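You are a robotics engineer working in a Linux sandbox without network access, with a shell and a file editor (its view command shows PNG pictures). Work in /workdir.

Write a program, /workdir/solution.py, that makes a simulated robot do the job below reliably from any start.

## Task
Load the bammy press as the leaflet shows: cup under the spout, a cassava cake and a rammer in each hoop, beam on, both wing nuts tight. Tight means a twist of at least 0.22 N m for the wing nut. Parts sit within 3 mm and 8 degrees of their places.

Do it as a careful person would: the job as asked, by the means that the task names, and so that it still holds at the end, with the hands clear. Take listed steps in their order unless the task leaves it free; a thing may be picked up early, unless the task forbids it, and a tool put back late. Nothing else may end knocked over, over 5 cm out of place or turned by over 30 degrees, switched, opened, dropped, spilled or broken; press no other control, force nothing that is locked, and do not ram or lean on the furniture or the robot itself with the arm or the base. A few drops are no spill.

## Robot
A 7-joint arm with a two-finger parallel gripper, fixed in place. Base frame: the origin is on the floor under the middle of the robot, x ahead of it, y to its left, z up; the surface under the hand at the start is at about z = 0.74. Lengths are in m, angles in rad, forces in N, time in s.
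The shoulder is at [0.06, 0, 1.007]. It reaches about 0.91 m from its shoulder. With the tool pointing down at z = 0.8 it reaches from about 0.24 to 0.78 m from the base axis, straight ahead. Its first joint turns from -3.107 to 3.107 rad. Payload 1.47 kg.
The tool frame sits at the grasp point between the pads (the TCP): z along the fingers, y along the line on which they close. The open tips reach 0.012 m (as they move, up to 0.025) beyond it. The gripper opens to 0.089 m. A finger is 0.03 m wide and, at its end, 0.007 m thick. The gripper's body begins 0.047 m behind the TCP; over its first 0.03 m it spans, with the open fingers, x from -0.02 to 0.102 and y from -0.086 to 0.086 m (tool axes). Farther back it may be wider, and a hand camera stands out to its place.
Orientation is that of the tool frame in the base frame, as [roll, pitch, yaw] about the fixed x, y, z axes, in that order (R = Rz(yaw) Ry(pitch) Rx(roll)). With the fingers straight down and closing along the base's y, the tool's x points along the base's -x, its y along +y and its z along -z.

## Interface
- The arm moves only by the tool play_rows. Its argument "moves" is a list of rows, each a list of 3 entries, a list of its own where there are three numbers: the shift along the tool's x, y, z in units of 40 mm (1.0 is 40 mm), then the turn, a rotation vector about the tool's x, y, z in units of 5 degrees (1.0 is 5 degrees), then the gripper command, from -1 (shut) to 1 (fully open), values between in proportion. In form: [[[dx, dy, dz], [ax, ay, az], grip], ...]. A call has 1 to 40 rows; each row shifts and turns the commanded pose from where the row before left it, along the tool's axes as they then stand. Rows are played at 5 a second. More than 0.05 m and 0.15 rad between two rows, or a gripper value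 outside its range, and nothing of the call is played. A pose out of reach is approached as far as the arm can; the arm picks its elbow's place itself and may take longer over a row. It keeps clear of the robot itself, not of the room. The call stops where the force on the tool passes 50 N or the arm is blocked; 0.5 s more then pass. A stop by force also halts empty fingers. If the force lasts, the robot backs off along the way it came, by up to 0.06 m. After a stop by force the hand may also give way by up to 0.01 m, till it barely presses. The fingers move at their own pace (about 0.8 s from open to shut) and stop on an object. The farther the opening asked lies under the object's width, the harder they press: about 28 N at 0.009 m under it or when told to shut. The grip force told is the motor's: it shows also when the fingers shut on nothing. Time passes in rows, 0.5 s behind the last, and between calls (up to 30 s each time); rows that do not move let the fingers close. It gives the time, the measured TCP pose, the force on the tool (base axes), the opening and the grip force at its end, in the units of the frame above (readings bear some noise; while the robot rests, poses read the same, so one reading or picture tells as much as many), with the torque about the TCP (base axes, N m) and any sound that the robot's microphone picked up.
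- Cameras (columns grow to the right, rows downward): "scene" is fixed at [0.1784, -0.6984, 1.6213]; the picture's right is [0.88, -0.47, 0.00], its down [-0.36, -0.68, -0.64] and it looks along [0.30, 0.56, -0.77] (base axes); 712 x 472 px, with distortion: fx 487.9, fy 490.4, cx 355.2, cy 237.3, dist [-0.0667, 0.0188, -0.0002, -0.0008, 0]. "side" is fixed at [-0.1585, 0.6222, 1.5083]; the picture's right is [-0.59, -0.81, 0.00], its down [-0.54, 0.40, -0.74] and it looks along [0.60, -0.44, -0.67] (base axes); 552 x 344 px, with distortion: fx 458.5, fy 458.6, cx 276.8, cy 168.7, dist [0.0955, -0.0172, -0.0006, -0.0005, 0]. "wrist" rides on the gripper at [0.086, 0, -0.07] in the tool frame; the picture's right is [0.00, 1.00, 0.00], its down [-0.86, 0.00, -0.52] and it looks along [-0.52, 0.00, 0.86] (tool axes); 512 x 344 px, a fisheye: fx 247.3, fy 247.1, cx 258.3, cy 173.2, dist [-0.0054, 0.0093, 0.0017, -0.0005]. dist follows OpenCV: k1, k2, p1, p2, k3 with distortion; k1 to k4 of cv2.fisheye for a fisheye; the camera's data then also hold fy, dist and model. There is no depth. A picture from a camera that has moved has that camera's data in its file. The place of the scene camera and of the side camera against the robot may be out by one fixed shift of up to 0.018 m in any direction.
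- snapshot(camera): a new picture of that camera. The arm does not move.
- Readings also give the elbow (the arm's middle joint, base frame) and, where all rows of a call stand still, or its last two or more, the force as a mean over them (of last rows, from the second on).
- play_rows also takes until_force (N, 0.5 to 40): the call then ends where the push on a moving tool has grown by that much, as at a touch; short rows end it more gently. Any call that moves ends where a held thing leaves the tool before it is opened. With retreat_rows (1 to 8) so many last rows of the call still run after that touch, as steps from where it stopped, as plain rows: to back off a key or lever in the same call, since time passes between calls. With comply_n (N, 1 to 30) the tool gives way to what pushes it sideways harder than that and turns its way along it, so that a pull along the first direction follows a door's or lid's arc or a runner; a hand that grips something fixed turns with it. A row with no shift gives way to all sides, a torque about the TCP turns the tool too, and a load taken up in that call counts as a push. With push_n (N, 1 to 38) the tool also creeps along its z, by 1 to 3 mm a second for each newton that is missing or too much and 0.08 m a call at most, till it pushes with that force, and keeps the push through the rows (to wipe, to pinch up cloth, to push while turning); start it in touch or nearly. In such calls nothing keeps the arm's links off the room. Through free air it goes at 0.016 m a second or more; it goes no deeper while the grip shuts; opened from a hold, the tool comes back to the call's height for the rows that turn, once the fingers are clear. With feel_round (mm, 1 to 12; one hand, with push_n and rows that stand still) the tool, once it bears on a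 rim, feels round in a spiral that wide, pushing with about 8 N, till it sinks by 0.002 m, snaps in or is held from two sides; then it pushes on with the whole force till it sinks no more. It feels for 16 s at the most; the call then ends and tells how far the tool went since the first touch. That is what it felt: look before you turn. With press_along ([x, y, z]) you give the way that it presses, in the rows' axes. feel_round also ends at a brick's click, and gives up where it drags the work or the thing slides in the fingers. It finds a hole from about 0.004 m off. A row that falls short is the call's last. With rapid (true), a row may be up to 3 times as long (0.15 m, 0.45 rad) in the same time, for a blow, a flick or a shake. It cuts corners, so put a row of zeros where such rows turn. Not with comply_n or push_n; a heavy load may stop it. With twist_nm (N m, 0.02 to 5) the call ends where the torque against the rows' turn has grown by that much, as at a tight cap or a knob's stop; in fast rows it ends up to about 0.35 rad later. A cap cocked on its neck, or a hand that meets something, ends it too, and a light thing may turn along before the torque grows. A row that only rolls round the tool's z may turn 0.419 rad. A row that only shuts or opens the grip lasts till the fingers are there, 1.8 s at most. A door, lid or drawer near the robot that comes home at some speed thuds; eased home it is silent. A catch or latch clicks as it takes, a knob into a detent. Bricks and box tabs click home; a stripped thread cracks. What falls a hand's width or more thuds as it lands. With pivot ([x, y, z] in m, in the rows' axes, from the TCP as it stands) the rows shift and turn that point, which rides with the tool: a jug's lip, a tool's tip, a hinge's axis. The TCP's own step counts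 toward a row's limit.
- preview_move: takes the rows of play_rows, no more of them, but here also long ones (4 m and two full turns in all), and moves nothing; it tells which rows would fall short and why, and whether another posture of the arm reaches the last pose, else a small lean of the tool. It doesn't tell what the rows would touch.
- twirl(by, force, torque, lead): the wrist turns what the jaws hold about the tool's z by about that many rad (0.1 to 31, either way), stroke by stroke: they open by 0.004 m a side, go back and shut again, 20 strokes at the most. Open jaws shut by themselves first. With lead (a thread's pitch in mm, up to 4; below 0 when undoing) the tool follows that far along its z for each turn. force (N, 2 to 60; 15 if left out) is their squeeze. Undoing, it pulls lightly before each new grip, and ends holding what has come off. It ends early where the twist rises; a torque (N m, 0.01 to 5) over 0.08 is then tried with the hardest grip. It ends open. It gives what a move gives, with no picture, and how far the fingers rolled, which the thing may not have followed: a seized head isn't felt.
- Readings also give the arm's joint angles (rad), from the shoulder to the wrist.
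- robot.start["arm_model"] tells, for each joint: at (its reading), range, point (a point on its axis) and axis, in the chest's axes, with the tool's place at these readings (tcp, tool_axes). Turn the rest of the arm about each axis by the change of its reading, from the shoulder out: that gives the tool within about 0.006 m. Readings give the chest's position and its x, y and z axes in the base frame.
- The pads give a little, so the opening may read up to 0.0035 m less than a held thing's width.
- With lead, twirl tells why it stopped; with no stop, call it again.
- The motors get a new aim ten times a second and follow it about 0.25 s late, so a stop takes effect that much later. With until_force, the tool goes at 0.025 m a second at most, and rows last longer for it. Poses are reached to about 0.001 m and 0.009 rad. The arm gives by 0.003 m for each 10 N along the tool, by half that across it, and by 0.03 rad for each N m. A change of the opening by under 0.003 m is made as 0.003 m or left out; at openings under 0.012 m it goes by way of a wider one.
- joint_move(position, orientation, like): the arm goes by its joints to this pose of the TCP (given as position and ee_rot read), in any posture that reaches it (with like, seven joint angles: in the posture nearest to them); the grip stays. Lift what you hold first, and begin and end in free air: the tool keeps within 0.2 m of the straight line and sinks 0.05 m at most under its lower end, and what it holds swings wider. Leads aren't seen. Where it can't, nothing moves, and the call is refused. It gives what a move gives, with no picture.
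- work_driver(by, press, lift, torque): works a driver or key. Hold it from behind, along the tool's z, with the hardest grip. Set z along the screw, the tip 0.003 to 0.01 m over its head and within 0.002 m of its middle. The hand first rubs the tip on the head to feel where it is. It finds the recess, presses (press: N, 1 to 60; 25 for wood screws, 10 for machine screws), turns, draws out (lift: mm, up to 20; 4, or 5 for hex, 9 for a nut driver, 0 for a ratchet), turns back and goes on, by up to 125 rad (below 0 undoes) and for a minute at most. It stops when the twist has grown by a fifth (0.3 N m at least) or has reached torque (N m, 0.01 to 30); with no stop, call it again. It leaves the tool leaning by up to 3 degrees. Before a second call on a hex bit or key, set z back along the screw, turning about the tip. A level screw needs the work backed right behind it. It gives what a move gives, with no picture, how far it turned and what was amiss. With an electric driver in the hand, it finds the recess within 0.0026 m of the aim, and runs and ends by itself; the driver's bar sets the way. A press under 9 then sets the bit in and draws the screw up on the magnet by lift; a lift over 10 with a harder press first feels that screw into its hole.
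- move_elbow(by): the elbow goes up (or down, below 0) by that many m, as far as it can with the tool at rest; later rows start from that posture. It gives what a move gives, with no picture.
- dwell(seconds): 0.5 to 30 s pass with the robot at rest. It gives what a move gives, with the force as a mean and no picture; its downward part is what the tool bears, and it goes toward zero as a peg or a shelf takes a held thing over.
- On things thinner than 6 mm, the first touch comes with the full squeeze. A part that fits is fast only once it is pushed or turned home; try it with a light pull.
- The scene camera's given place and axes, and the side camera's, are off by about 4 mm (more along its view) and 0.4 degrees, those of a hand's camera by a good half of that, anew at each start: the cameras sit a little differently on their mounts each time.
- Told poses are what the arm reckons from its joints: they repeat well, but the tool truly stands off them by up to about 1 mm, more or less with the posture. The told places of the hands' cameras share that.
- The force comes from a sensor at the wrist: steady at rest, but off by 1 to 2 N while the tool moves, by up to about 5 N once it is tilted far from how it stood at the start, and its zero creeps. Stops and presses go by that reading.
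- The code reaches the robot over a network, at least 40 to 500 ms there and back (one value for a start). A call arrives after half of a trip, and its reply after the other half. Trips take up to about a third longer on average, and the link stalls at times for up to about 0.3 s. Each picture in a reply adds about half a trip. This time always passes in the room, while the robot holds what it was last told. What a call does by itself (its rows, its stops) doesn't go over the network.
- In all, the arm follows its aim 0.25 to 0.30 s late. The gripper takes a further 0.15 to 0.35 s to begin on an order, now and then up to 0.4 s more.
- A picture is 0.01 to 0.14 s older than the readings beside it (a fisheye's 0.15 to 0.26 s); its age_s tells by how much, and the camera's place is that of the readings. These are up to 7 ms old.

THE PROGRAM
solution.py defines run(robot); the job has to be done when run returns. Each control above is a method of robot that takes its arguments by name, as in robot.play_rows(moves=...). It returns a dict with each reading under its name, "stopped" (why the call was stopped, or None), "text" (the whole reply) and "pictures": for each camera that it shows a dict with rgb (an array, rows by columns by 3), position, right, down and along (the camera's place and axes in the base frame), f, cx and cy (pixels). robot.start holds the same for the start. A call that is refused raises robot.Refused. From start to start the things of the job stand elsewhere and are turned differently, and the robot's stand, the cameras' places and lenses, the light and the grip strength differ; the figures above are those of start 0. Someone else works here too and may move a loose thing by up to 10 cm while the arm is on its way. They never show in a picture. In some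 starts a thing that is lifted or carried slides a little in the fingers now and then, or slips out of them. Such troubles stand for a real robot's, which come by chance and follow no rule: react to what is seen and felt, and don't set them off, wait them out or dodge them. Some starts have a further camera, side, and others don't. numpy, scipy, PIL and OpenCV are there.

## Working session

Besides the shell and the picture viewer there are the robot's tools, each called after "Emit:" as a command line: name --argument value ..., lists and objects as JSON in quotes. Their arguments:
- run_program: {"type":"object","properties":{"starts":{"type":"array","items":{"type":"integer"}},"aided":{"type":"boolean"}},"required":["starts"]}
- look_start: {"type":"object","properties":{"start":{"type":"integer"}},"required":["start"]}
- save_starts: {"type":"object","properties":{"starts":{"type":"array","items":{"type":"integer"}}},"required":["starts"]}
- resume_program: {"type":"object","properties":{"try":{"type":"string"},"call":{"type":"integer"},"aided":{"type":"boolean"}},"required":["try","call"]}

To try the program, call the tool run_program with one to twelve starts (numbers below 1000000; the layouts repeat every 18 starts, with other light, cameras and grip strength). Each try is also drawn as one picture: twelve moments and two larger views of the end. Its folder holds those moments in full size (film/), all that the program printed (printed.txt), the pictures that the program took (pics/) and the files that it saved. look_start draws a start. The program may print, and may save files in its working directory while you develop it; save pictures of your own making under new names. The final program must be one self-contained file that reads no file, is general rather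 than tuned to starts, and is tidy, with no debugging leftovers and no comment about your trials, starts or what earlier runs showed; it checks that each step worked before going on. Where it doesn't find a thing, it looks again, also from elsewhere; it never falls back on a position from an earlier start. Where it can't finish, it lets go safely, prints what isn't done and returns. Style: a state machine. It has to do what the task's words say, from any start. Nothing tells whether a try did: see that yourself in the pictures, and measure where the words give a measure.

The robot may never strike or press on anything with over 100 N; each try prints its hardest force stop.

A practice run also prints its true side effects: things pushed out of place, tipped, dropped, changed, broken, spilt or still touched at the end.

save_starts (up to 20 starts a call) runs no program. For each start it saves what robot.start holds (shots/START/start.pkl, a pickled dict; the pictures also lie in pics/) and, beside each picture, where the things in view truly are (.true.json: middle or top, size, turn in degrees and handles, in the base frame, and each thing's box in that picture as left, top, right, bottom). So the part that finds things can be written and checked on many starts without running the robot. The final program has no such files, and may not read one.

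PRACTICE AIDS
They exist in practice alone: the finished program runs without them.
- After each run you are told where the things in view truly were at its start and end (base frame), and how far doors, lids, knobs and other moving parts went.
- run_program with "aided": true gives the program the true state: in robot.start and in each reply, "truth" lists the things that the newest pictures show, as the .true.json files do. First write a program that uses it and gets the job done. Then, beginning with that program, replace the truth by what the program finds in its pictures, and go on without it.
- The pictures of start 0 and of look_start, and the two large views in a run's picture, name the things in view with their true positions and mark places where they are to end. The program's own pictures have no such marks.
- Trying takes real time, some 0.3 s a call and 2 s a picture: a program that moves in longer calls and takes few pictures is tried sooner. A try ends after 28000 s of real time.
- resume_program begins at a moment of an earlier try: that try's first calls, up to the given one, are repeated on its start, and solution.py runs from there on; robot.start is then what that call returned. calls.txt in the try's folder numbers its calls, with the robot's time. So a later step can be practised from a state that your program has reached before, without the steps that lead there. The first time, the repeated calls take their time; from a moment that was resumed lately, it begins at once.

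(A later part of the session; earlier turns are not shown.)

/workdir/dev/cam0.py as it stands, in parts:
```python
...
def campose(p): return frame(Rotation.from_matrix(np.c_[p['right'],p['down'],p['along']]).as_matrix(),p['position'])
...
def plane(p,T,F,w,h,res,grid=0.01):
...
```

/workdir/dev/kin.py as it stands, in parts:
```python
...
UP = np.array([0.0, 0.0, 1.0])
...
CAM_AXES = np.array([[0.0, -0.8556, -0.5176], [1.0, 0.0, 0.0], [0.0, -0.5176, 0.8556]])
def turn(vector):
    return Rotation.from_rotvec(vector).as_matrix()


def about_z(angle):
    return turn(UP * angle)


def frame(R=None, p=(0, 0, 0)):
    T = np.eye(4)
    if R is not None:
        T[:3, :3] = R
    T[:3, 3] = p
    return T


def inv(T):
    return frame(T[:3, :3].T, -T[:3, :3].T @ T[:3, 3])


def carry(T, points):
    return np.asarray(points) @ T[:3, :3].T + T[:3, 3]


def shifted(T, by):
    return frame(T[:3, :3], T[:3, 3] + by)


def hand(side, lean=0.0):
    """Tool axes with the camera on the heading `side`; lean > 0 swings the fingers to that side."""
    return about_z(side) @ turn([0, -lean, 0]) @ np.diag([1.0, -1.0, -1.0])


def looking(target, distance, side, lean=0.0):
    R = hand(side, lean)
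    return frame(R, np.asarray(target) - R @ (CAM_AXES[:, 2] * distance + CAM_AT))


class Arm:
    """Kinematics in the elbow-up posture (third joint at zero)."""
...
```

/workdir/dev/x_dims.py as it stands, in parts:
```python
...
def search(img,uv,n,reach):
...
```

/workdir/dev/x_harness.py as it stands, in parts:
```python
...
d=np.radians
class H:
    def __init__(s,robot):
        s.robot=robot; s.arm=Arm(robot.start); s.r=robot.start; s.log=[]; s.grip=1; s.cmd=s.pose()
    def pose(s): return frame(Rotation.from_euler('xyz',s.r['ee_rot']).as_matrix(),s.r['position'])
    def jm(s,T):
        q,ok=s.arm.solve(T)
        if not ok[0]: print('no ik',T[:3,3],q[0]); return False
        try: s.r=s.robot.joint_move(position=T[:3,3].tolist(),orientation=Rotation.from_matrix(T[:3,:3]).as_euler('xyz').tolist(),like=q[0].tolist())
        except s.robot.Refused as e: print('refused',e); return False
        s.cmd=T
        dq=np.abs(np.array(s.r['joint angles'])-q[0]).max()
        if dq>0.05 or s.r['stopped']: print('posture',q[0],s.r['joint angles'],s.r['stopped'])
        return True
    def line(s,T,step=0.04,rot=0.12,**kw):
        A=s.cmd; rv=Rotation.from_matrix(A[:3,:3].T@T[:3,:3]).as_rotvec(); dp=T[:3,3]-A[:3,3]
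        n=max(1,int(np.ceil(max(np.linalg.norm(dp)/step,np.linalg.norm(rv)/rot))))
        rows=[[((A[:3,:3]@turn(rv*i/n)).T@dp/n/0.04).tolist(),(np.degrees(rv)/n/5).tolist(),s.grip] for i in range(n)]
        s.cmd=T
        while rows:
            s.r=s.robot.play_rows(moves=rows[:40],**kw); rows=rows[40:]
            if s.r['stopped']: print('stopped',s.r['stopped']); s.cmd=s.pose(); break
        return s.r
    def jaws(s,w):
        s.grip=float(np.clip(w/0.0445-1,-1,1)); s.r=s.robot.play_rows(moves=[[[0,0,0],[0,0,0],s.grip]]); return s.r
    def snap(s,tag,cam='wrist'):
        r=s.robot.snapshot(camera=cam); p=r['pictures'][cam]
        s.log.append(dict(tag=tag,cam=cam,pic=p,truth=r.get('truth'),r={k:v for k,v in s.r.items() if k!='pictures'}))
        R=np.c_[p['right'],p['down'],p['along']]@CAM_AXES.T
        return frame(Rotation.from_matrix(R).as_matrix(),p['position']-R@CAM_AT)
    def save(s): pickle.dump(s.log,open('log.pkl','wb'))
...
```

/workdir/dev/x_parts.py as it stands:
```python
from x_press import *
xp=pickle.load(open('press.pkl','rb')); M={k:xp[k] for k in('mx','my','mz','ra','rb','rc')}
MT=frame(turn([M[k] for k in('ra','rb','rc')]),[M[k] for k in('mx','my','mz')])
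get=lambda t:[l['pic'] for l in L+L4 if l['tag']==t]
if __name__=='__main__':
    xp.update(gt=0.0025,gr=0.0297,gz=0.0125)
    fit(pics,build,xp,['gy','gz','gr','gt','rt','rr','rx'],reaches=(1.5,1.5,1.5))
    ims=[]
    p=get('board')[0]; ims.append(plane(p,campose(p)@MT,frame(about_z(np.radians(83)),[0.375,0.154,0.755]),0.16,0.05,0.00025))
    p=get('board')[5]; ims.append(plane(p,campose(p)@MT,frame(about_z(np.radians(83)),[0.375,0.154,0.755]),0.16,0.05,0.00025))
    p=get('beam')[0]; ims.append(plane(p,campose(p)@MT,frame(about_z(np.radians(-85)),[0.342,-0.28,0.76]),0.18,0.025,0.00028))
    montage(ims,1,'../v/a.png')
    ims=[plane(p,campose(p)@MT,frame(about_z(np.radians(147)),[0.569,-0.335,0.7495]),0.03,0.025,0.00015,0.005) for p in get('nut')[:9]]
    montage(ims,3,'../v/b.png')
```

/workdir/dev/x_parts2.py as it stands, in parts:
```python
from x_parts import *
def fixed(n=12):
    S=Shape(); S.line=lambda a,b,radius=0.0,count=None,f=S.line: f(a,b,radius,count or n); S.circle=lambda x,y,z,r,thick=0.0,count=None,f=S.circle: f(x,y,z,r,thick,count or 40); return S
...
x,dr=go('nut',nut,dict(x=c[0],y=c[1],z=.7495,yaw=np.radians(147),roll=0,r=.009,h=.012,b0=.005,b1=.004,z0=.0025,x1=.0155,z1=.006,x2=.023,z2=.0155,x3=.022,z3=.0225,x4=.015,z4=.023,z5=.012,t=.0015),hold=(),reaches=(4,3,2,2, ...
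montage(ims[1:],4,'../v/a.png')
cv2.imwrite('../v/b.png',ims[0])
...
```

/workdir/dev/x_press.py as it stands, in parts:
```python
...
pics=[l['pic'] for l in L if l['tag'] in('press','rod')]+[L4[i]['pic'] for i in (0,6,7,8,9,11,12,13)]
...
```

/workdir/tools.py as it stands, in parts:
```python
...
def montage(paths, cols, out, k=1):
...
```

View /workdir/v/a.png

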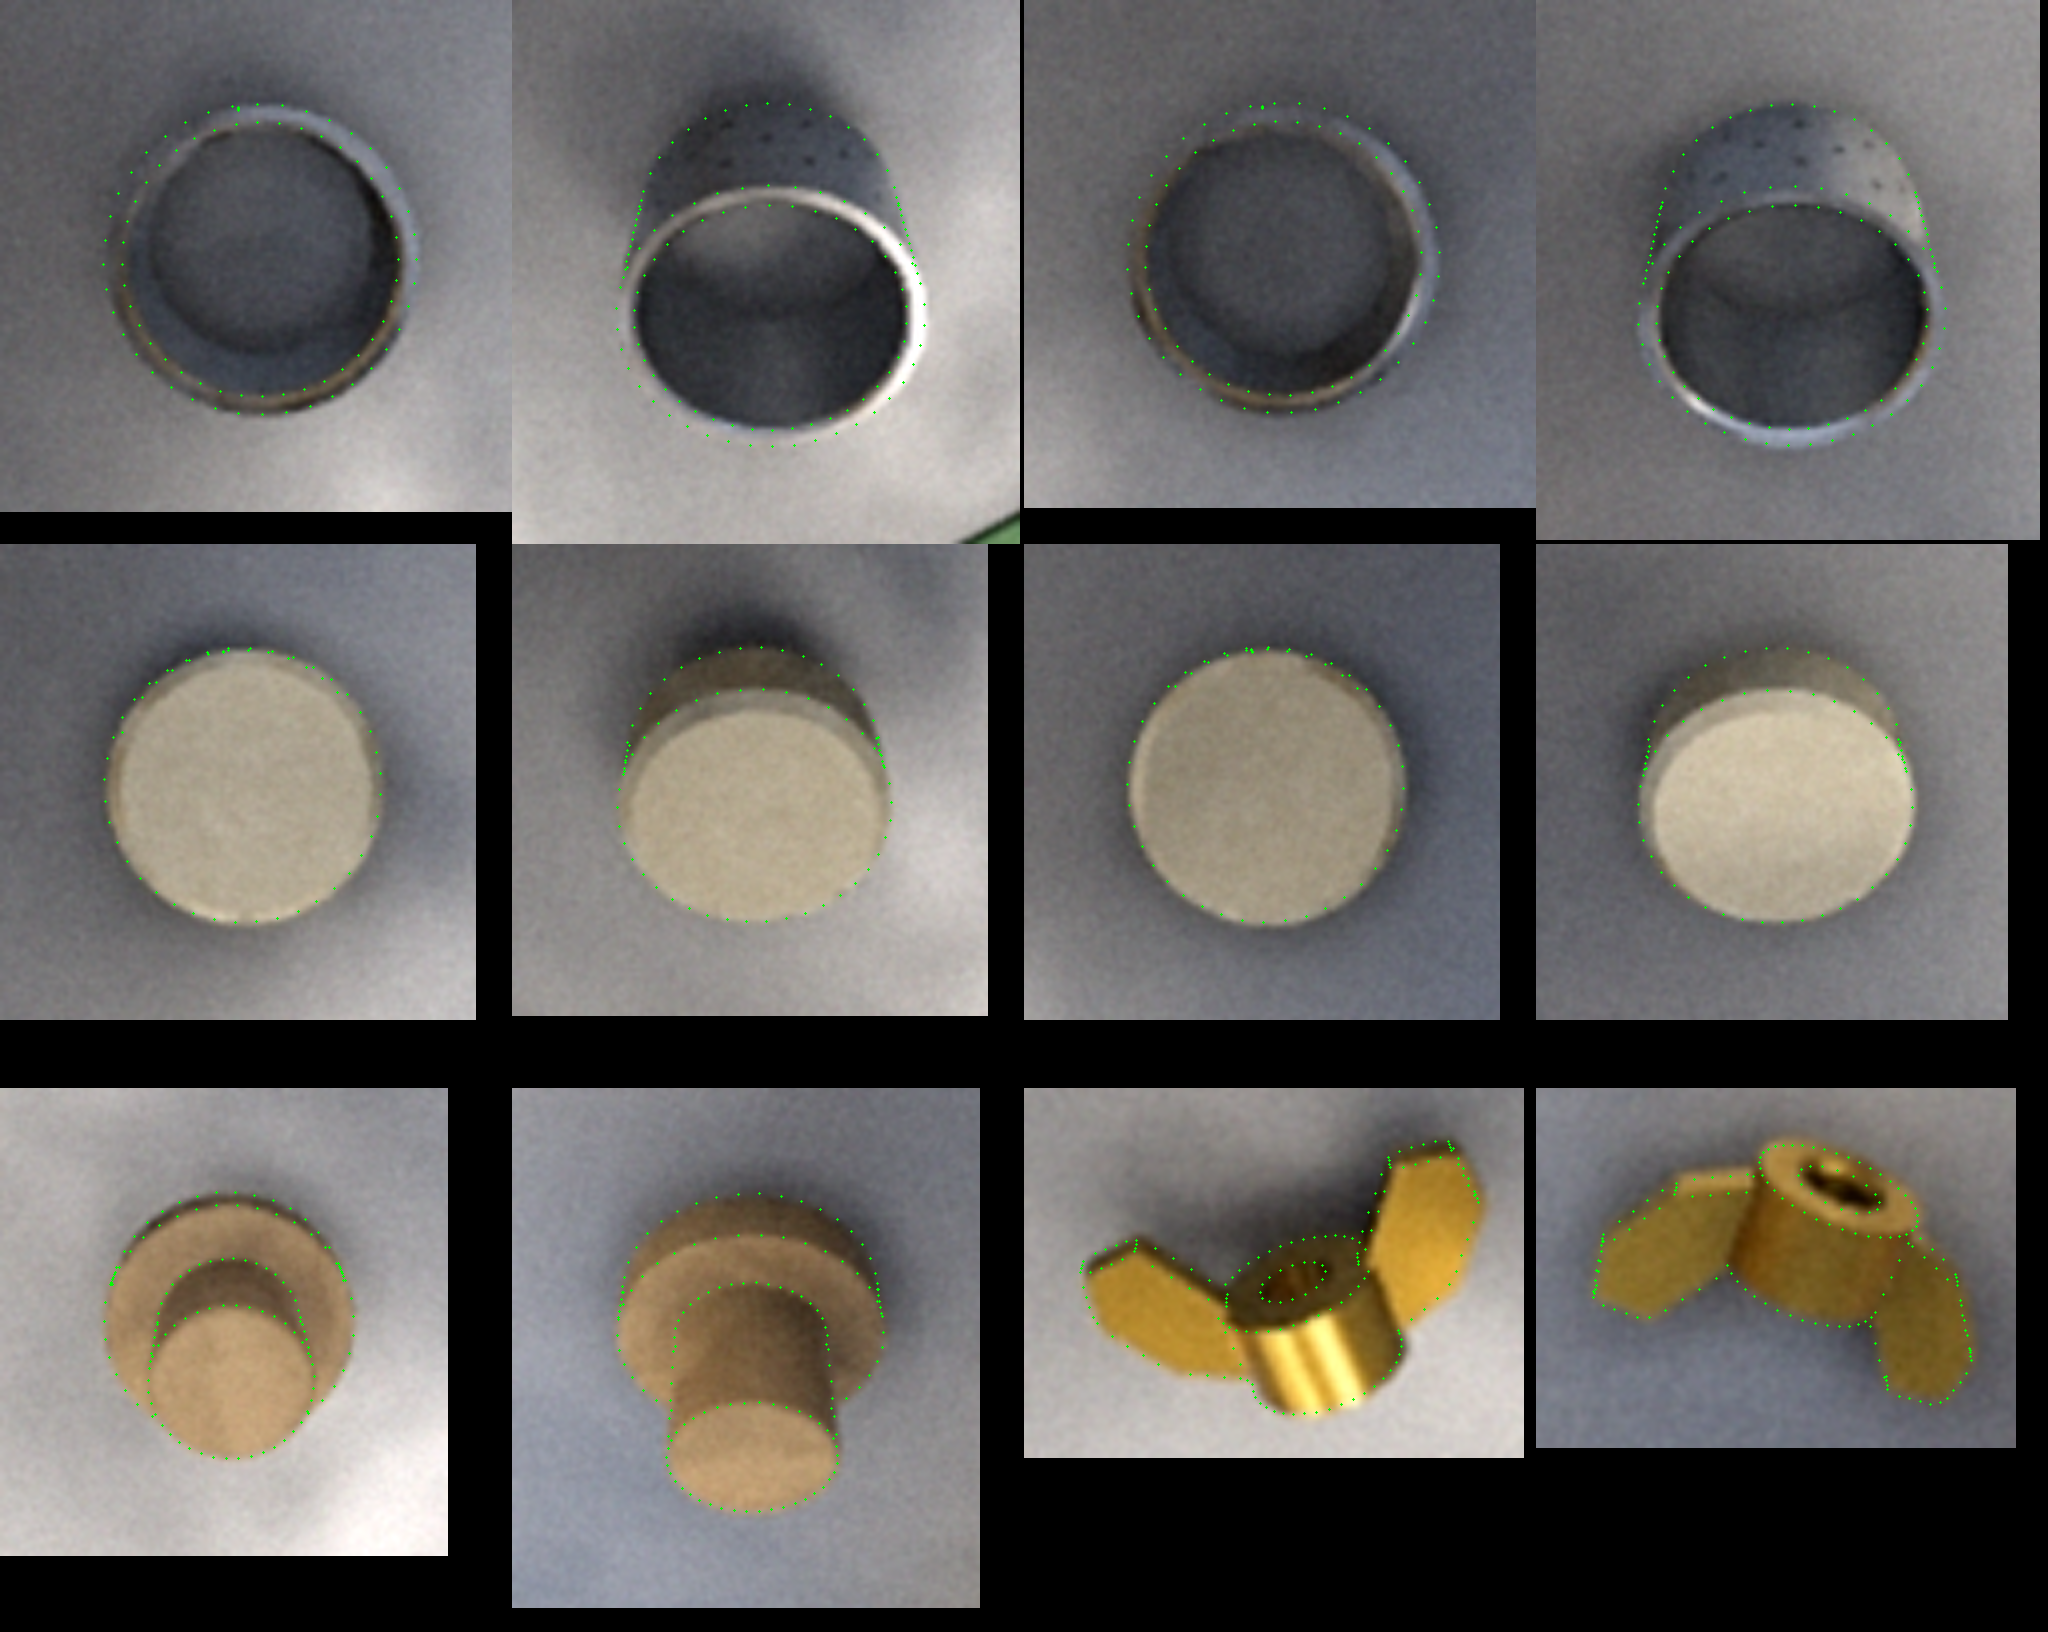

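```bash
cd /workdir/dev; cat > x_cons.py <<'E'
from x_parts import *
src=open('x_parts2.py').read()
import re
exec(src[src.index('def fixed'):src.index('ims=[]')])
for n in ('cake','nut','beam'): exec(re.search(r'def %s\(x\):\n(    .*\n)+'%n,src).group(0))
xc=dict(x=.35314,y=.45428,z=.7398,r=.0205,z0=.0028,r0=.0205,z1=.0172,r1=.0204,**M)
xn=dict(x=.56192,y=-.34387,z=.749,yaw=2.5637,roll=0,r=.0095,h=.012,b0=.0048,b1=.004,z0=.002,x1=.017,z1=.006,x2=.023,z2=.0152,x3=.022,z3=.0222,x4=.015,z4=.0226,z5=.012,t=.0022,**M)
for tag,b,x0 in(('cake',cake,xc),('nut',nut,xn)):
    P=[l['pic'] for l in L if l['tag']==tag]
    x1,_=fit(P,b,x0,['x','y','z','mx','my','mz'],reaches=(3,2,1.5,1.5))
    for p in P:
        x,_=fit([p],b,x0,['x','y'],reaches=(3,2,1.5,1.5),verbose=False)
        y,_=fit([p],b,x1,['x','y'],reaches=(3,2,1.5,1.5),verbose=False)
        R=campose(p)[:3,:3]@CAM_AXES.T; dd=np.array([x['x']-x0['x'],x['y']-x0['y'],0])*1000
        print(tag,dd[:2].round(2),'tool',(R.T@dd).round(2),'recal',np.round([(y[k]-x1[k])*1000 for k in 'xy'],2))
for i in range(11):
    x,_=fit([pics[i]],build,xp,['x','y','z','yaw'],reaches=(2,1.5,1.5),verbose=False); print(i,np.round([(x[k]-xp[k])*1000 for k in('x','y','z','yaw')],2))
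g=[l for l in L4 if l['tag'].startswith('grip')]
montage([np.clip((g[i]['pic']['rgb'][150:,100:420,::-1]/255.)**0.5*255,0,255).astype(np.uint8) for i in (0,2,3,4)],2,'../v/a.png',2.8)
E
python3 x_cons.py
```

```text
rms 0.239 inl 0.541 med 0.259 x=353.24(0.03) y=454.22(0.03) z=738.80(0.14) mx=-2.58(0.03) my=1.19(0.06) mz=-2.24(0.18)
cake [ 0.27 -0.39] tool [-0.16  0.44 -0.07] recal [0.09 0.02]
cake [-0.   -0.08] tool [-0.07  0.04 -0.  ] recal [-0.25  0.07]
cake [ 0.7  -0.13] tool [-0.53  0.48 -0.  ] recal [ 0.41 -0.2 ]
cake [-0.17  0.05] tool [0.13 0.12 0.  ] recal [-0.2  -0.08]
cake [ 0.61 -0.2 ] tool [-0.47  0.37 -0.22] recal [ 0.16 -0.03]
cake [ 0.09 -0.2 ] tool [ 0.13  0.17 -0.  ] recal [-0.03 -0.01]
cake [-0.25 -0.15] tool [-0.19  0.21 -0.09] recal [0.02 0.03]
cake [0.87 0.08] tool [-0.13 -0.86  0.  ] recal [0.86 0.15]
rms 0.298 inl 0.419 med 0.434 x=561.80(0.02) y=-344.10(0.02) z=747.78(0.09) mx=-2.62(0.02) my=1.16(0.03) mz=-1.12(0.18)
nut [-0.66  0.31] tool [-0.65  0.11 -0.3 ] recal [-0.13  0.57]
nut [-0.39 -0.77] tool [0.1  0.86 0.  ] recal [-0.32 -0.22]
nut [ 0.47 -0.45] tool [0.11 0.65 0.  ] recal [ 0.23 -0.14]
nut [-0.28 -0.28] tool [-0.12 -0.37  0.  ] recal [-0.29 -0.36]
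nut [-0.27 -0.27] tool [-0.34  0.05 -0.16] recal [-0.09  0.37]
nut [-0.33 -0.54] tool [0.6 0.2 0. ] recal [ 0.08 -0.17]
nut [-0.62  0.35] tool [-0.17  0.68 -0.08] recal [-0.33  0.2 ]
nut [-0.13  0.05] tool [ 0.13  0.05 -0.  ] recal [0.19 0.01]
0 [ 0.14 -0.66  0.19  1.51]
1 [-0.09 -0.96 -0.03 -0.75]
2 [-0.57  0.26 -1.3   1.16]
3 [ 0.17  0.88  1.34 -2.18]
4 [-0.31 -0.19 -0.08 -3.53]
5 [-0.17 -0.15 -0.2  -1.31]
6 [-0.38  1.03 -1.11 10.27]
7 [-0.01 -0.53  0.88  2.2 ]
8 [ 0.11 -0.21  0.08 -1.3 ]
9 [ 0.16  0.07 -0.06  0.64]
10 [ 0.12  0.26 -0.66 -5.21]
```

View /workdir/v/a.png

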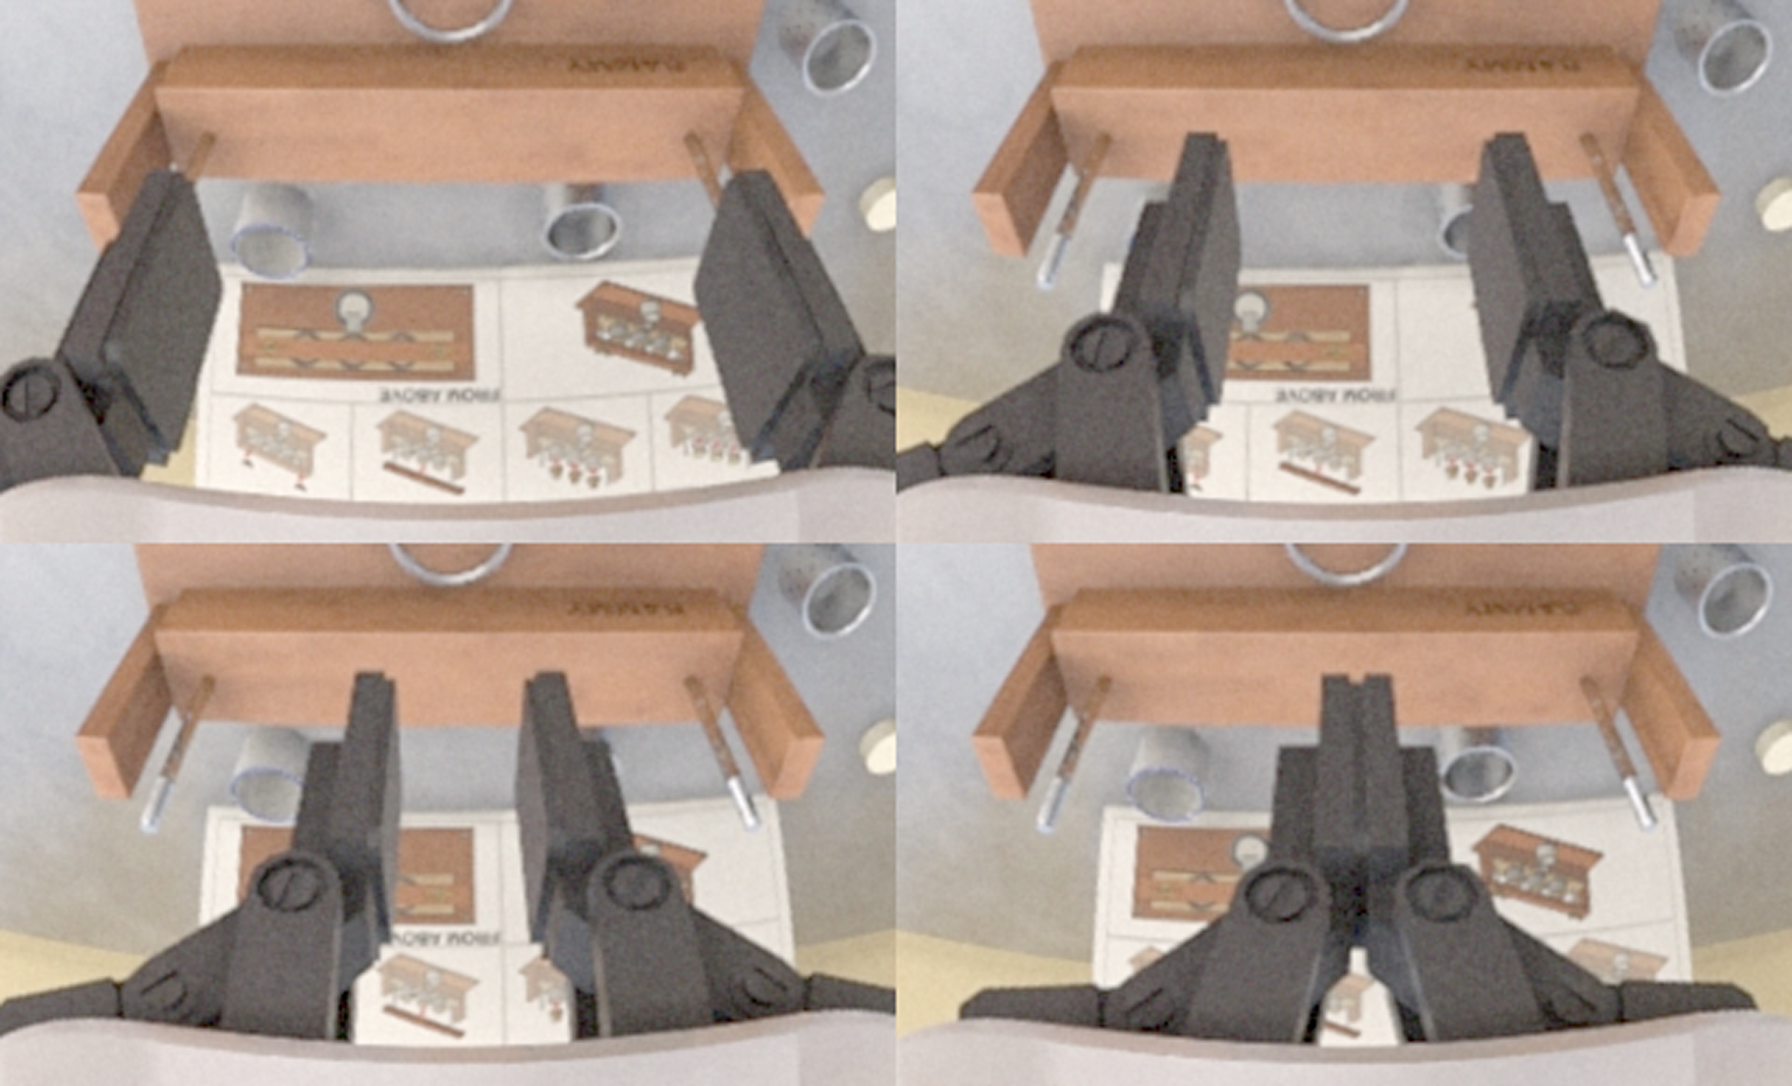

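```bash
cd /workdir; cat >> dev/x_harness.py <<'E'
def tip(w): return 0.012+np.sqrt(0.055**2-(0.035465-(0.0889-w)/2)**2)-0.042039
def say(h,tag):
    r=h.r; print(tag,r['position'],'F',r['wrist_force'],'M',r['torque'],'w',r['width'],r['finger_force'],'stop',r['stopped'],[(k,r[k]) for k in r if k not in('stopped','text','clock','position','ee_rot','wrist_force','torque','width','finger_force','joint angles','elbow','chest position','chest axes','pictures','truth','arm_model',"joints allow a turn about the tool's z of")])
def see(h,tag,name):
    h.r=h.robot.dwell(seconds=0.5); h.snap(tag); print('  truth',[(t['centre'],t['yaw'],t['tilt']) for t in h.log[-1]['truth'] or [] if name in t['name'] and np.linalg.norm(np.array(t['centre'])-h.r['position'])<0.15])
def above(T,z): T=T.copy(); T[2,3]=z; return T
def pick(h,T,w0,w1,name,safe=0.97):
    h.jm(above(T,safe)); h.jaws(w0); h.line(shifted(T,UP*0.03)); see(h,'pre',name); h.line(T,step=0.01,until_force=8); say(h,name+' down'); h.jaws(w1); say(h,'grip'); h.line(above(T,safe)); say(h,'up'); see(h,'held',name)
def put(h,T,hover,w0,name,safe=0.97,f=6):
    h.jm(above(T,safe)); h.line(shifted(T,UP*hover)); see(h,'hover',name); h.line(shifted(T,-UP*0.002),step=0.005,until_force=f); say(h,name+' put %s'%T[:3,3]); see(h,'put',name); h.jaws(w0); h.line(above(T,safe)); see(h,'done',name)
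E
cat dev/kin.py dev/x_harness.py > solution.py; cat >> solution.py <<'E'
def run(robot):
    h=H(robot); D=np.array([0.0011,-0.0007,0]); PX,PY=0.5450,0.0004
    yaw=1.45597; ax=about_z(yaw)[:,0]
    z=0.742+tip(0.058)
    pick(h,frame(hand(yaw),np.array([0.35903,0.15629,z])+D-0.035*ax),0.08,0.045,'board')
    put(h,frame(hand(-np.pi/2),[PX,PY+0.035,z+0.056]),0.112,0.07,'board')
    z=0.76+tip(0.049)
    pick(h,frame(hand(d(49)),np.array([0.46996,0.54392,z])+D),0.07,0.035,'hoop')
    put(h,frame(hand(d(90)),[PX,PY,z+0.07]),0.015,0.06,'hoop')
    z=0.750+tip(0.041)
    T=frame(hand(d(57)),np.array([0.35314,0.45428,z])+D)
    h.jm(above(T,0.97)); h.jaws(0.055); h.line(T)
    for w in (0.046,0.043,0.040): h.jaws(w); say(h,'cake %g'%w)
    h.line(above(T,0.97)); say(h,'up'); see(h,'held','cake')
    put(h,frame(hand(d(90)),[PX,PY,z+0.07+0.036-0.007]),0.015,0.05,'cake')
    z=0.76+tip(0.024)
    pick(h,frame(hand(d(-45)),np.array([0.55138,-0.49508,z])+D),0.05,0.01,'rammer')
    put(h,frame(hand(d(90)),[PX,PY,z+0.07+0.02]),0.025,0.04,'rammer')
    yaw=-1.47883; z=0.743+tip(0.03)
    pick(h,frame(hand(yaw),np.array([0.34071,-0.27923,z])+D),0.06,0.015,'beam')
    put(h,frame(hand(-np.pi/2),[PX,PY,z+0.127]),0.04,0.05,'beam')
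    h.save()
E
```

```text
(no output)
```

Emit:
run_program --starts '[0]' --aided true

```text
start 0: the program ran to its end; ended at 138 s after 103 calls; force stops 0; side effects: none; picture: runs/006_start0/film.png
truly, at the start (base frame, m): enamel drip cup middle [0.65, -0.112, 0.76], turned -14.0 degrees; drain board middle [0.375, 0.154, 0.749], turned 83.0 degrees; press beam middle [0.342, -0.28, 0.75], turned -85.0 degrees; steel hoop middle [0.635, 0.082, 0.758], turned 93.0 degrees; cassava cake middle [0.355, 0.454, 0.75], turned 116.0 degrees; wooden rammer middle [0.314, -0.038, 0.758], turned -180.0 degrees; steel hoop middle [0.471, 0.543, 0.758], turned 100.0 degrees; cassava cake middle [0.651, 0.33, 0.75], turned 82.0 degrees; wooden rammer middle [0.648, -0.427, 0.758], turned 45.0 degrees; steel hoop middle [0.51, 0.219, 0.758], turned -159.0 degrees; cassava cake middle [0.546, 0.388, 0.754], turned 27.0 degrees; wooden rammer middle [0.552, -0.496, 0.758], turned 163.0 degrees; wing nut middle [0.438, -0.374, 0.749], turned 147.0 degrees; wing nut middle [0.569, -0.335, 0.749], turned 147.0 degrees
truly, at the end (base frame, m): enamel drip cup middle [0.65, -0.112, 0.76], turned -14.0 degrees; drain board middle [0.531, 0.0, 0.807], turned -90.0 degrees; press beam middle [0.545, 0.0, 0.879], turned -90.0 degrees; steel hoop middle [0.635, 0.082, 0.758], turned 93.0 degrees; cassava cake middle [0.355, 0.453, 0.75], turned 116.0 degrees; wooden rammer middle [0.314, -0.038, 0.758], turned -180.0 degrees; steel hoop middle [0.546, 0.0, 0.83], turned 145.0 degrees; cassava cake middle [0.651, 0.33, 0.75], turned 82.0 degrees; wooden rammer middle [0.648, -0.427, 0.758], turned 45.0 degrees; steel hoop middle [0.51,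 0.219, 0.758], turned -159.0 degrees; cassava cake middle [0.546, 0.388, 0.754], turned 27.0 degrees; wooden rammer middle [0.546, -0.001, 0.83], turned -57.0 degrees; wing nut middle [0.438, -0.374, 0.749], turned 147.0 degrees; wing nut middle [0.569, -0.335, 0.749], turned 147.0 degrees; leaflet middle [0.796, 0.038, 0.873], turned -89.0 degrees
p stopped in row 4: the force on the tool changed by as much as was asked; the commanded pose now lies on the row's line, as far along as the tool got [('stopped in row 4', "the force on the tool changed by as much as was asked; the commanded pose now lies on the row's line, as far along as the tool got")]
  truth []
  truth []
no ik [ 0.5525 -0.4958  0.97  ] [-0.7888  1.0958  0.      0.42    0.0001  1.6865 -0.0035]
  truth [([0.648, -0.427, 0.758], 45.0, 0), ([0.552, -0.496, 0.758], 163.0, 0)]
rammer down [0.5524, -0.4961, 0.7851] F [-0.3, -0.1, 0.4] M [0.02, -0.05, 0.0] w 0.0504 0.0 stop None []
grip [0.5525, -0.4961, 0.7852] F [-0.1, -0.2, 0.4] M [0.04, -0.03, 0.01] w 0.0239 27.9 stop None [('mean force', [-0.02, -0.1, 0.54])]
up [0.5507, -0.4945, 0.9478] F [-0.3, 0.0, -0.4] M [0.02, -0.06, 0.01] w 0.0239 27.9 stop None [('out of reach, approached as far as the arm can', 'row 5 (row 5: the arm is stretched; short by 0.022 m and 0.0 rad)')]
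  truth [([0.551, -0.495, 0.92], 163.0, 0)]
  truth [([0.545, 0.0, 0.873], -63.0, 0)]
rammer put [0.545  0.0004 0.8749] [0.5451, 0.0004, 0.873] F [-0.1, -0.1, 0.3] M [0.03, -0.02, 0.01] w 0.0239 27.6 stop None []
  truth [([0.545, 0.0, 0.846], -63.0, 0)]
  truth [([0.546, -0.001, 0.83], -57.0, 0)]
  truth [([0.342, -0.28, 0.75], -85.0, 0)]
beam down [0.3416, -0.28, 0.7676] F [0.0, -0.2, 0.3] M [0.03, -0.01, 0.01] w 0.0595 0.0 stop None []
grip [0.3412, -0.2798, 0.7674] F [-0.5, -0.3, 1.0] M [-0.08, 0.03, -0.06] w 0.0299 28.1 stop None [('mean force', [-0.03, -0.23, 0.59])]
up [0.3412, -0.2792, 0.9694] F [0.0, -0.1, -1.1] M [0.02, -0.01, 0.0] w 0.0299 28.0 stop None []
  truth [([0.341, -0.28, 0.952], -85.0, 0)]
posture [0.0006 0.0501 0.     1.9733 0.0001 1.1182 1.5713] [-0.117, 0.054, 0.122, 1.97, -0.007, 1.121, 1.573] None
  truth [([0.544, 0.0, 0.915], -90.0, 0)]
stopped stopped in row 9: the force on the tool changed by as much as was asked; the commanded pose now lies on the row's line, as far along as the tool got
beam put [0.545  0.0004 0.8946] [0.5451, 0.0001, 0.8982] F [-0.5, 0.2, 0.7] M [-0.23, 0.01, -0.08] w 0.0299 28.1 stop stopped in row 9: the force on the tool changed by as much as was asked; the commanded pose now lies on the row's line, as far along as the tool got [('stopped in row 9', "the force on the tool changed by as much as was asked; the commanded pose now lies on the row's line, as far along as the tool got")]
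  truth [([0.545, 0.0, 0.879], -90.0, 0)]
  truth [([0.545, 0.0, 0.879], -90.0, 0)]
```

```bash
cd /workdir; grep -v posture runs/006*/printed.txt | cut -c1-300| head -40
```

```text
  truth [([0.375, 0.154, 0.749], 83.0, 0)]
board down [0.3557, 0.1207, 0.7629] F [-0.3, 0.4, 0.1] M [-0.05, -0.05, 0.0] w 0.0801 0.1 stop None []
grip [0.3557, 0.1208, 0.7629] F [-0.2, 0.0, 0.4] M [0.12, 0.02, 0.06] w 0.058 27.9 stop None [('mean force', [-0.17, 0.0, 0.66])]
up [0.3555, 0.121, 0.9699] F [-0.5, -0.6, -1.1] M [0.05, -0.07, -0.02] w 0.058 27.9 stop None []
  truth [([0.374, 0.154, 0.957], 83.0, 0)]
  truth [([0.531, 0.0, 0.918], -90.0, 0)]
stopped stopped in row 23: the force on the tool changed by as much as was asked; the commanded pose now lies on the row's line, as far along as the tool got
board put [0.545  0.0354 0.8192] [0.5456, 0.0354, 0.8203] F [-1.2, -0.4, 1.5] M [0.18, -0.1, 0.04] w 0.058 28.1 stop stopped in row 23: the force on the tool changed by as much as was asked; the commanded pose now lies on the row's line, as far along as the tool got [('stopped in row 23', "the force
  truth [([0.531, 0.0, 0.808], -90.0, 0)]
  truth []
  truth [([0.471, 0.543, 0.758], 100.0, 0)]
hoop down [0.4715, 0.5433, 0.7827] F [0.1, -0.1, 0.4] M [0.03, 0.01, 0.0] w 0.0705 0.1 stop None []
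grip [0.4716, 0.5433, 0.7831] F [0.0, -0.2, 0.7] M [0.04, 0.01, 0.0] w 0.0489 28.1 stop None [('mean force', [0.03, -0.23, 0.59])]
up [0.4708, 0.5432, 0.9693] F [0.2, -0.2, 0.3] M [0.04, 0.03, -0.01] w 0.0489 27.6 stop None []
  truth [([0.471, 0.543, 0.944], 100.0, 0)]
  truth [([0.545, 0.0, 0.84], 145.0, 0)]
stopped stopped in row 4: the force on the tool changed by as much as was asked; the commanded pose now lies on the row's line, as far along as the tool got
hoop put [0.545  0.0004 0.8527] [0.5453, 0.0008, 0.8571] F [0.4, -0.3, 0.3] M [0.03, 0.08, 0.0] w 0.0481 28.0 stop stopped in row 4: the force on the tool changed by as much as was asked; the commanded pose now lies on the row's line, as far along as the tool got [('stopped in row 4', "the force on 
  truth [([0.545, 0.0, 0.83], 145.0, 0)]
  truth [([0.545, 0.0, 0.83], 145.0, 0)]
cake 0.046 [0.3548, 0.4534, 0.774] F [0.0, 0.1, 0.3] M [0.0, -0.01, 0.0] w 0.0463 0.0 stop None [('mean force', [0.01, -0.15, 0.46])]
cake 0.043 [0.3548, 0.4534, 0.774] F [0.0, -0.1, 0.3] M [0.03, -0.02, 0.01] w 0.0432 0.1 stop None [('mean force', [-0.02, -0.07, 0.47])]
cake 0.04 [0.3549, 0.4533, 0.774] F [0.1, -0.2, 0.5] M [0.04, 0.0, 0.0] w 0.0403 0.1 stop None [('mean force', [-0.04, -0.08, 0.44])]
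up [0.3539, 0.4532, 0.9698] F [-0.3, 0.0, -0.2] M [0.01, -0.05, 0.0] w 0.0403 0.0 stop None []
  truth []
  truth []
stopped stopped in row 4: the force on the tool changed by as much as was asked; the commanded pose now lies on the row's line, as far along as the tool got
cake put [0.545  0.0004 0.8727] [0.5453, 0.0003, 0.8717] F [-0.1, -0.2, 0.7] M [0.02, 0.0, 0.0] w 0.0403 0.2 stop stopped in row 4: the force on the tool changed by as much as was asked; the commanded pose now lies on the row's line, as far along as the tool got [('stopped in row 4', "the force on t
  truth []
  truth []
no ik [ 0.5525 -0.4958  0.97  ] [-0.7888  1.0958  0.      0.42    0.0001  1.6865 -0.0035]
  truth [([0.648, -0.427, 0.758], 45.0, 0), ([0.552, -0.496, 0.758], 163.0, 0)]
rammer down [0.5524, -0.4961, 0.7851] F [-0.3, -0.1, 0.4] M [0.02, -0.05, 0.0] w 0.0504 0.0 stop None []
grip [0.5525, -0.4961, 0.7852] F [-0.1, -0.2, 0.4] M [0.04, -0.03, 0.01] w 0.0239 27.9 stop None [('mean force', [-0.02, -0.1, 0.54])]
up [0.5507, -0.4945, 0.9478] F [-0.3, 0.0, -0.4] M [0.02, -0.06, 0.01] w 0.0239 27.9 stop None [('out of reach, approached as far as the arm can', 'row 5 (row 5: the arm is stretched; short by 0.022 m and 0.0 rad)')]
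  truth [([0.551, -0.495, 0.92], 163.0, 0)]
  truth [([0.545, 0.0, 0.873], -63.0, 0)]
rammer put [0.545  0.0004 0.8749] [0.5451, 0.0004, 0.873] F [-0.1, -0.1, 0.3] M [0.03, -0.02, 0.01] w 0.0239 27.6 stop None []
  truth [([0.545, 0.0, 0.846], -63.0, 0)]
  truth [([0.546, -0.001, 0.83], -57.0, 0)]
```

```bash
cd /workdir/dev; cat > x_hand.py <<'E'
from x_parts import *
Hs=[l for l in L if l['tag']=='hand']; ims=[]
for l,ax in zip(Hs,(0,1,1)):
    T=frame(Rotation.from_euler('xyz',l['r']['ee_rot']).as_matrix(),l['r']['position'])
    R=np.array([[1,0,0],[0,0,1],[0,-1,0.]]) if ax==0 else np.array([[0,0,-1],[1,0,0],[0,-1,0.]])
    F=T@frame(R,[0,0,-0.1]); ims.append(plane(l['pic'],campose(l['pic']),F,0.13,0.2,0.0005))
montage(ims,3,'../v/a.png')
E
python3 x_hand.py
```

```text
(no output)
```

View /workdir/v/a.png

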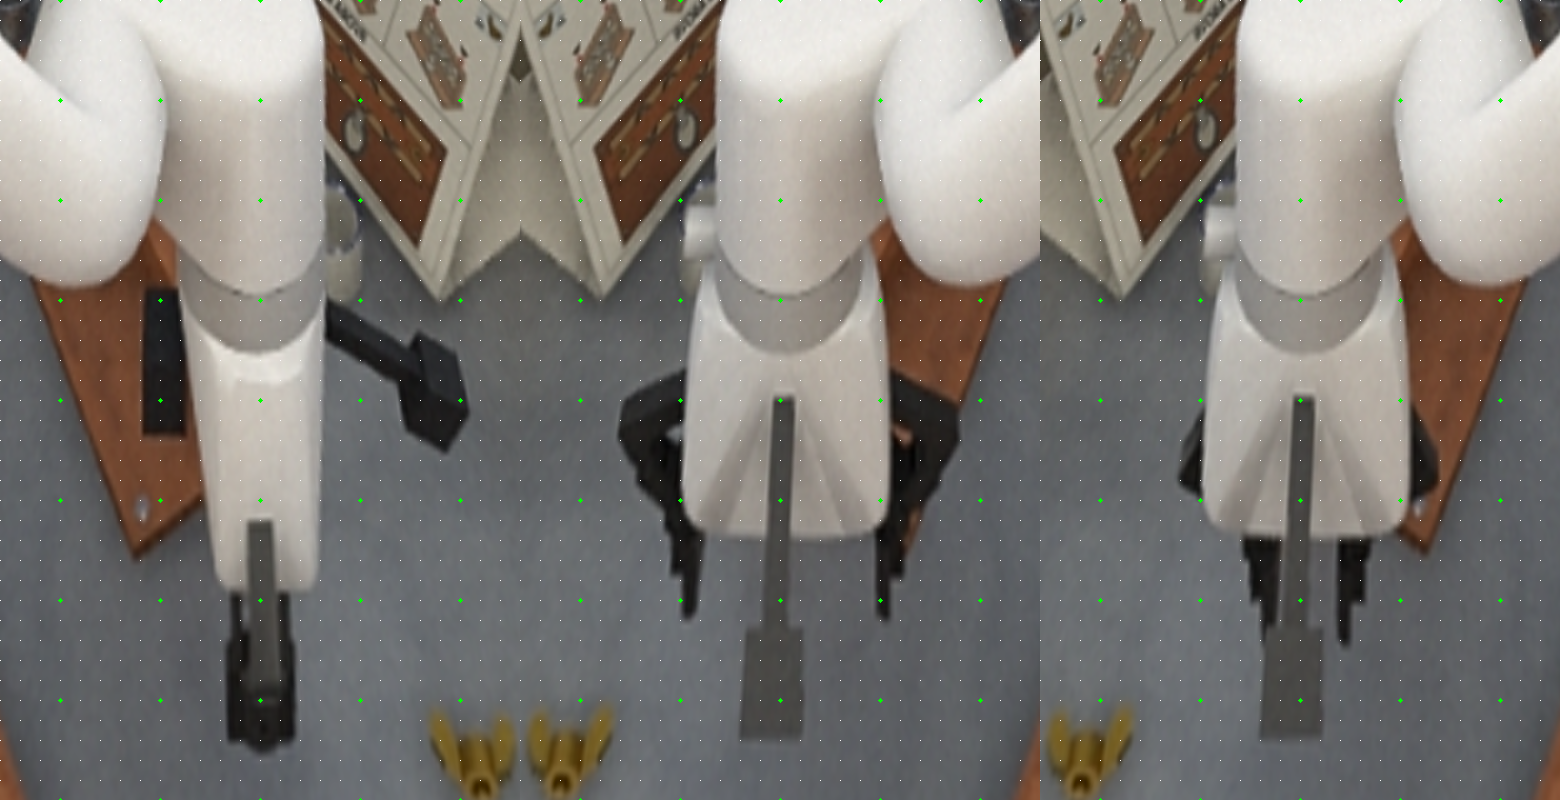

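```bash
cd /workdir; python3 - <<'E'
import pickle
s=pickle.load(open('shots/0/start.pkl','rb'))
open('dev/x_model0.py','w').write('START0=%r\n'%{'arm_model':s['arm_model'],'chest position':s['chest position']})
t=open('dev/x_harness.py').read().replace("s.arm=Arm(robot.start)","s.arm=Arm(robot.start if 'arm_model' in robot.start else START0)").replace("if dq>0.05 or","if dq>0.3 or").replace("'stop',r['stopped'],","").replace("print('stopped',s.r['stopped']); ","")
open('dev/x_harness.py','w').write(t)
E
cat dev/kin.py dev/x_model0.py dev/x_harness.py > solution.py; cat >> solution.py <<'E'
def run(robot):
    h=H(robot); h.r=robot.dwell(seconds=0.5); h.cmd=h.pose(); D=np.array([0.0011,-0.0007,0]); PX,PY=0.5450,0.0004
    z=0.750+tip(0.041)
    T=frame(hand(d(57)),np.array([0.3548,0.4533,z]))
    h.jm(above(T,0.97)); h.jaws(0.055); h.line(T)
    for w in (0.0395,0.039,0.0385,0.038,0.0375,0.037,0.036):
        h.jaws(0.046); h.jaws(w); say(h,'cake %g'%w)
        if h.r['finger_force']>2: break
    h.line(shifted(T,UP*0.02)); say(h,'up'); see(h,'held','cake'); h.line(T); h.jaws(0.06); h.line(above(T,0.97))
    N=frame(about_z(2.5637)@turn([np.pi/2,0,0]),np.array([0.5619,-0.3439,0.7495])+D)
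    c=carry(N,[0,0,0.016]); a,b=0.0007,0.0055
    R=hand(d(57),-d(10)); T=frame(R,c-R@[a,0,tip(0.046)-b])
    pick(h,T,0.06,0.035,'nut',safe=0.9)
    G=inv(T)@N
    R=hand(d(-45),d(60)); P=frame(R,[0.5,-0.45,0.8]); low=carry(P@G,[[0,y,0] for y in(-.0095,.0095)])[:,2].min(); P[2,3]+=0.7405-low
    print('nut axis',(P@G)[:3,2],'finger low',carry(P,[-0.015,0,tip(0.046)]))
    h.jm(above(P,0.88)); see(h,'flip','nut'); h.line(shifted(P,UP*0.01)); h.line(P,step=0.005,until_force=3); say(h,'set'); see(h,'set','nut'); h.snap('set','scene'); h.jaws(0.06); see(h,'rel','nut')
    h.line(shifted(h.cmd,-R[:,2]*0.04+UP*0.03)); h.line(above(h.cmd,0.9)); 
    c=carry(P@G,[0,0,0.008])
    for side in(-45,45):
        h.jm(looking(c,0.15,d(side))); see(h,'upright','nut')
    h.save()
E
```

```text
(no output)
```

Emit:
resume_program --try "006_start0" --call 103 --aided true

```text
start 0: the program ran to its end; ended at 207 s after 53 calls; force stops 0; side effects: none; picture: runs/007_start0/film.png
truly, at the start (base frame, m): enamel drip cup middle [0.65, -0.112, 0.76], turned -14.0 degrees; drain board middle [0.375, 0.154, 0.749], turned 83.0 degrees; press beam middle [0.342, -0.28, 0.75], turned -85.0 degrees; steel hoop middle [0.635, 0.082, 0.758], turned 93.0 degrees; cassava cake middle [0.355, 0.454, 0.75], turned 116.0 degrees; wooden rammer middle [0.314, -0.038, 0.758], turned -180.0 degrees; steel hoop middle [0.471, 0.543, 0.758], turned 100.0 degrees; cassava cake middle [0.651, 0.33, 0.75], turned 82.0 degrees; wooden rammer middle [0.648, -0.427, 0.758], turned 45.0 degrees; steel hoop middle [0.51, 0.219, 0.758], turned -159.0 degrees; cassava cake middle [0.546, 0.388, 0.754], turned 27.0 degrees; wooden rammer middle [0.552, -0.496, 0.758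], turned 163.0 degrees; wing nut middle [0.438, -0.374, 0.749], turned 147.0 degrees; wing nut middle [0.569, -0.335, 0.749], turned 147.0 degrees
truly, at the end (base frame, m): enamel drip cup middle [0.65, -0.112, 0.76], turned -14.0 degrees; drain board middle [0.531, 0.0, 0.807], turned -90.0 degrees; press beam middle [0.545, 0.0, 0.879], turned -90.0 degrees; steel hoop middle [0.635, 0.082, 0.758], turned 93.0 degrees; cassava cake middle [0.355, 0.454, 0.75], turned 115.0 degrees; wooden rammer middle [0.314, -0.038, 0.758], turned -180.0 degrees; steel hoop middle [0.546, 0.0, 0.83], turned 145.0 degrees; cassava cake middle [0.651, 0.33, 0.75], turned 82.0 degrees; wooden rammer middle [0.648, -0.427, 0.758], turned 45.0 degrees; steel hoop middle [0.51, 0.219, 0.758], turned -159.0 degrees; cassava cake middle [0.546, 0.388, 0.754], turned 27.0 degrees; wooden rammer middle [0.546, -0.001, 0.83], turned -57.0 degrees; wing nut middle [0.438, -0.374, 0.749], turned 147.0 degrees; wing nut middle [0.507, -0.458, 0.751], turned 46.0 degrees
cake 0.0395 [0.3545, 0.4533, 0.7741] F [0.0, 0.1, 0.2] M [-0.02, 0.0, 0.01] w 0.0395 0.9 [('mean force', [-0.15, 0.03, 0.11])]
cake 0.039 [0.3544, 0.4535, 0.7732] F [0.0, 0.1, 0.4] M [-0.01, 0.01, 0.01] w 0.0387 1.0 [('mean force', [0.16, 0.16, 0.21])]
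cake 0.0385 [0.3546, 0.4534, 0.7736] F [-0.1, -0.1, 0.4] M [0.02, -0.02, 0.0] w 0.0387 0.0 [('mean force', [0.1, 0.18, 0.3]), ('stopped in row 1', 'the held thing left the tool; the commanded pose is now the measured one')]
cake 0.038 [0.3542, 0.4536, 0.7738] F [-0.1, 0.3, 0.9] M [-0.04, -0.01, -0.01] w 0.0385 1.5 [('mean force', [0.09, 0.22, 0.56])]
cake 0.0375 [0.3542, 0.4536, 0.7739] F [0.2, 0.2, 0.6] M [-0.03, 0.03, -0.01] w 0.038 1.5 [('mean force', [0.11, 0.17, 0.43])]
cake 0.037 [0.3547, 0.4538, 0.7742] F [0.2, 0.2, 0.9] M [-0.03, 0.02, -0.01] w 0.0377 1.9 [('mean force', [0.07, 0.17, 0.53])]
cake 0.036 [0.3546, 0.4538, 0.7734] F [0.1, 0.0, 0.4] M [-0.01, 0.02, 0.0] w 0.0372 2.1 [('mean force', [0.15, 0.17, 0.48])]
up [0.3552, 0.4528, 0.7935] F [-0.1, 0.2, -0.1] M [-0.03, -0.02, -0.01] w 0.0369 1.9 []
  truth [([0.355, 0.453, 0.77], 115.0, 0)]
  truth [([0.569, -0.335, 0.749], 147.0, 90)]
nut down [0.5733, -0.3293, 0.7665] F [0.1, 0.5, 0.3] M [-0.06, -0.01, 0.01] w 0.0595 0.0 []
grip [0.5733, -0.3293, 0.7669] F [0.0, 0.4, 0.6] M [-0.04, 0.01, 0.01] w 0.046 27.2 [('mean force', [0.01, 0.49, 0.48])]
up [0.5733, -0.3292, 0.9004] F [0.1, 0.2, 0.0] M [-0.03, 0.0, 0.0] w 0.046 27.5 []
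  truth [([0.569, -0.335, 0.882], 147.0, 90)]
nut axis [ 0.2405 -0.2432  0.9397] finger low [ 0.5089 -0.4589  0.7424]
  truth [([0.51, -0.46, 0.868], 45.0, 20)]
set [0.5002, -0.4503, 0.7672] F [-0.4, 1.6, 0.3] M [-0.11, 0.03, -0.12] w 0.046 27.7 []
  truth [([0.438, -0.374, 0.749], 147.0, 90), ([0.51, -0.46, 0.754], 45.0, 20)]
  truth [([0.438, -0.374, 0.749], 147.0, 90), ([0.507, -0.458, 0.751], 46.0, 0)]
  truth [([0.438, -0.374, 0.749], 147.0, 90), ([0.507, -0.458, 0.751], 46.0, 0)]
  truth [([0.438, -0.374, 0.749], 147.0, 90), ([0.507, -0.458, 0.751], 46.0, 0)]
```

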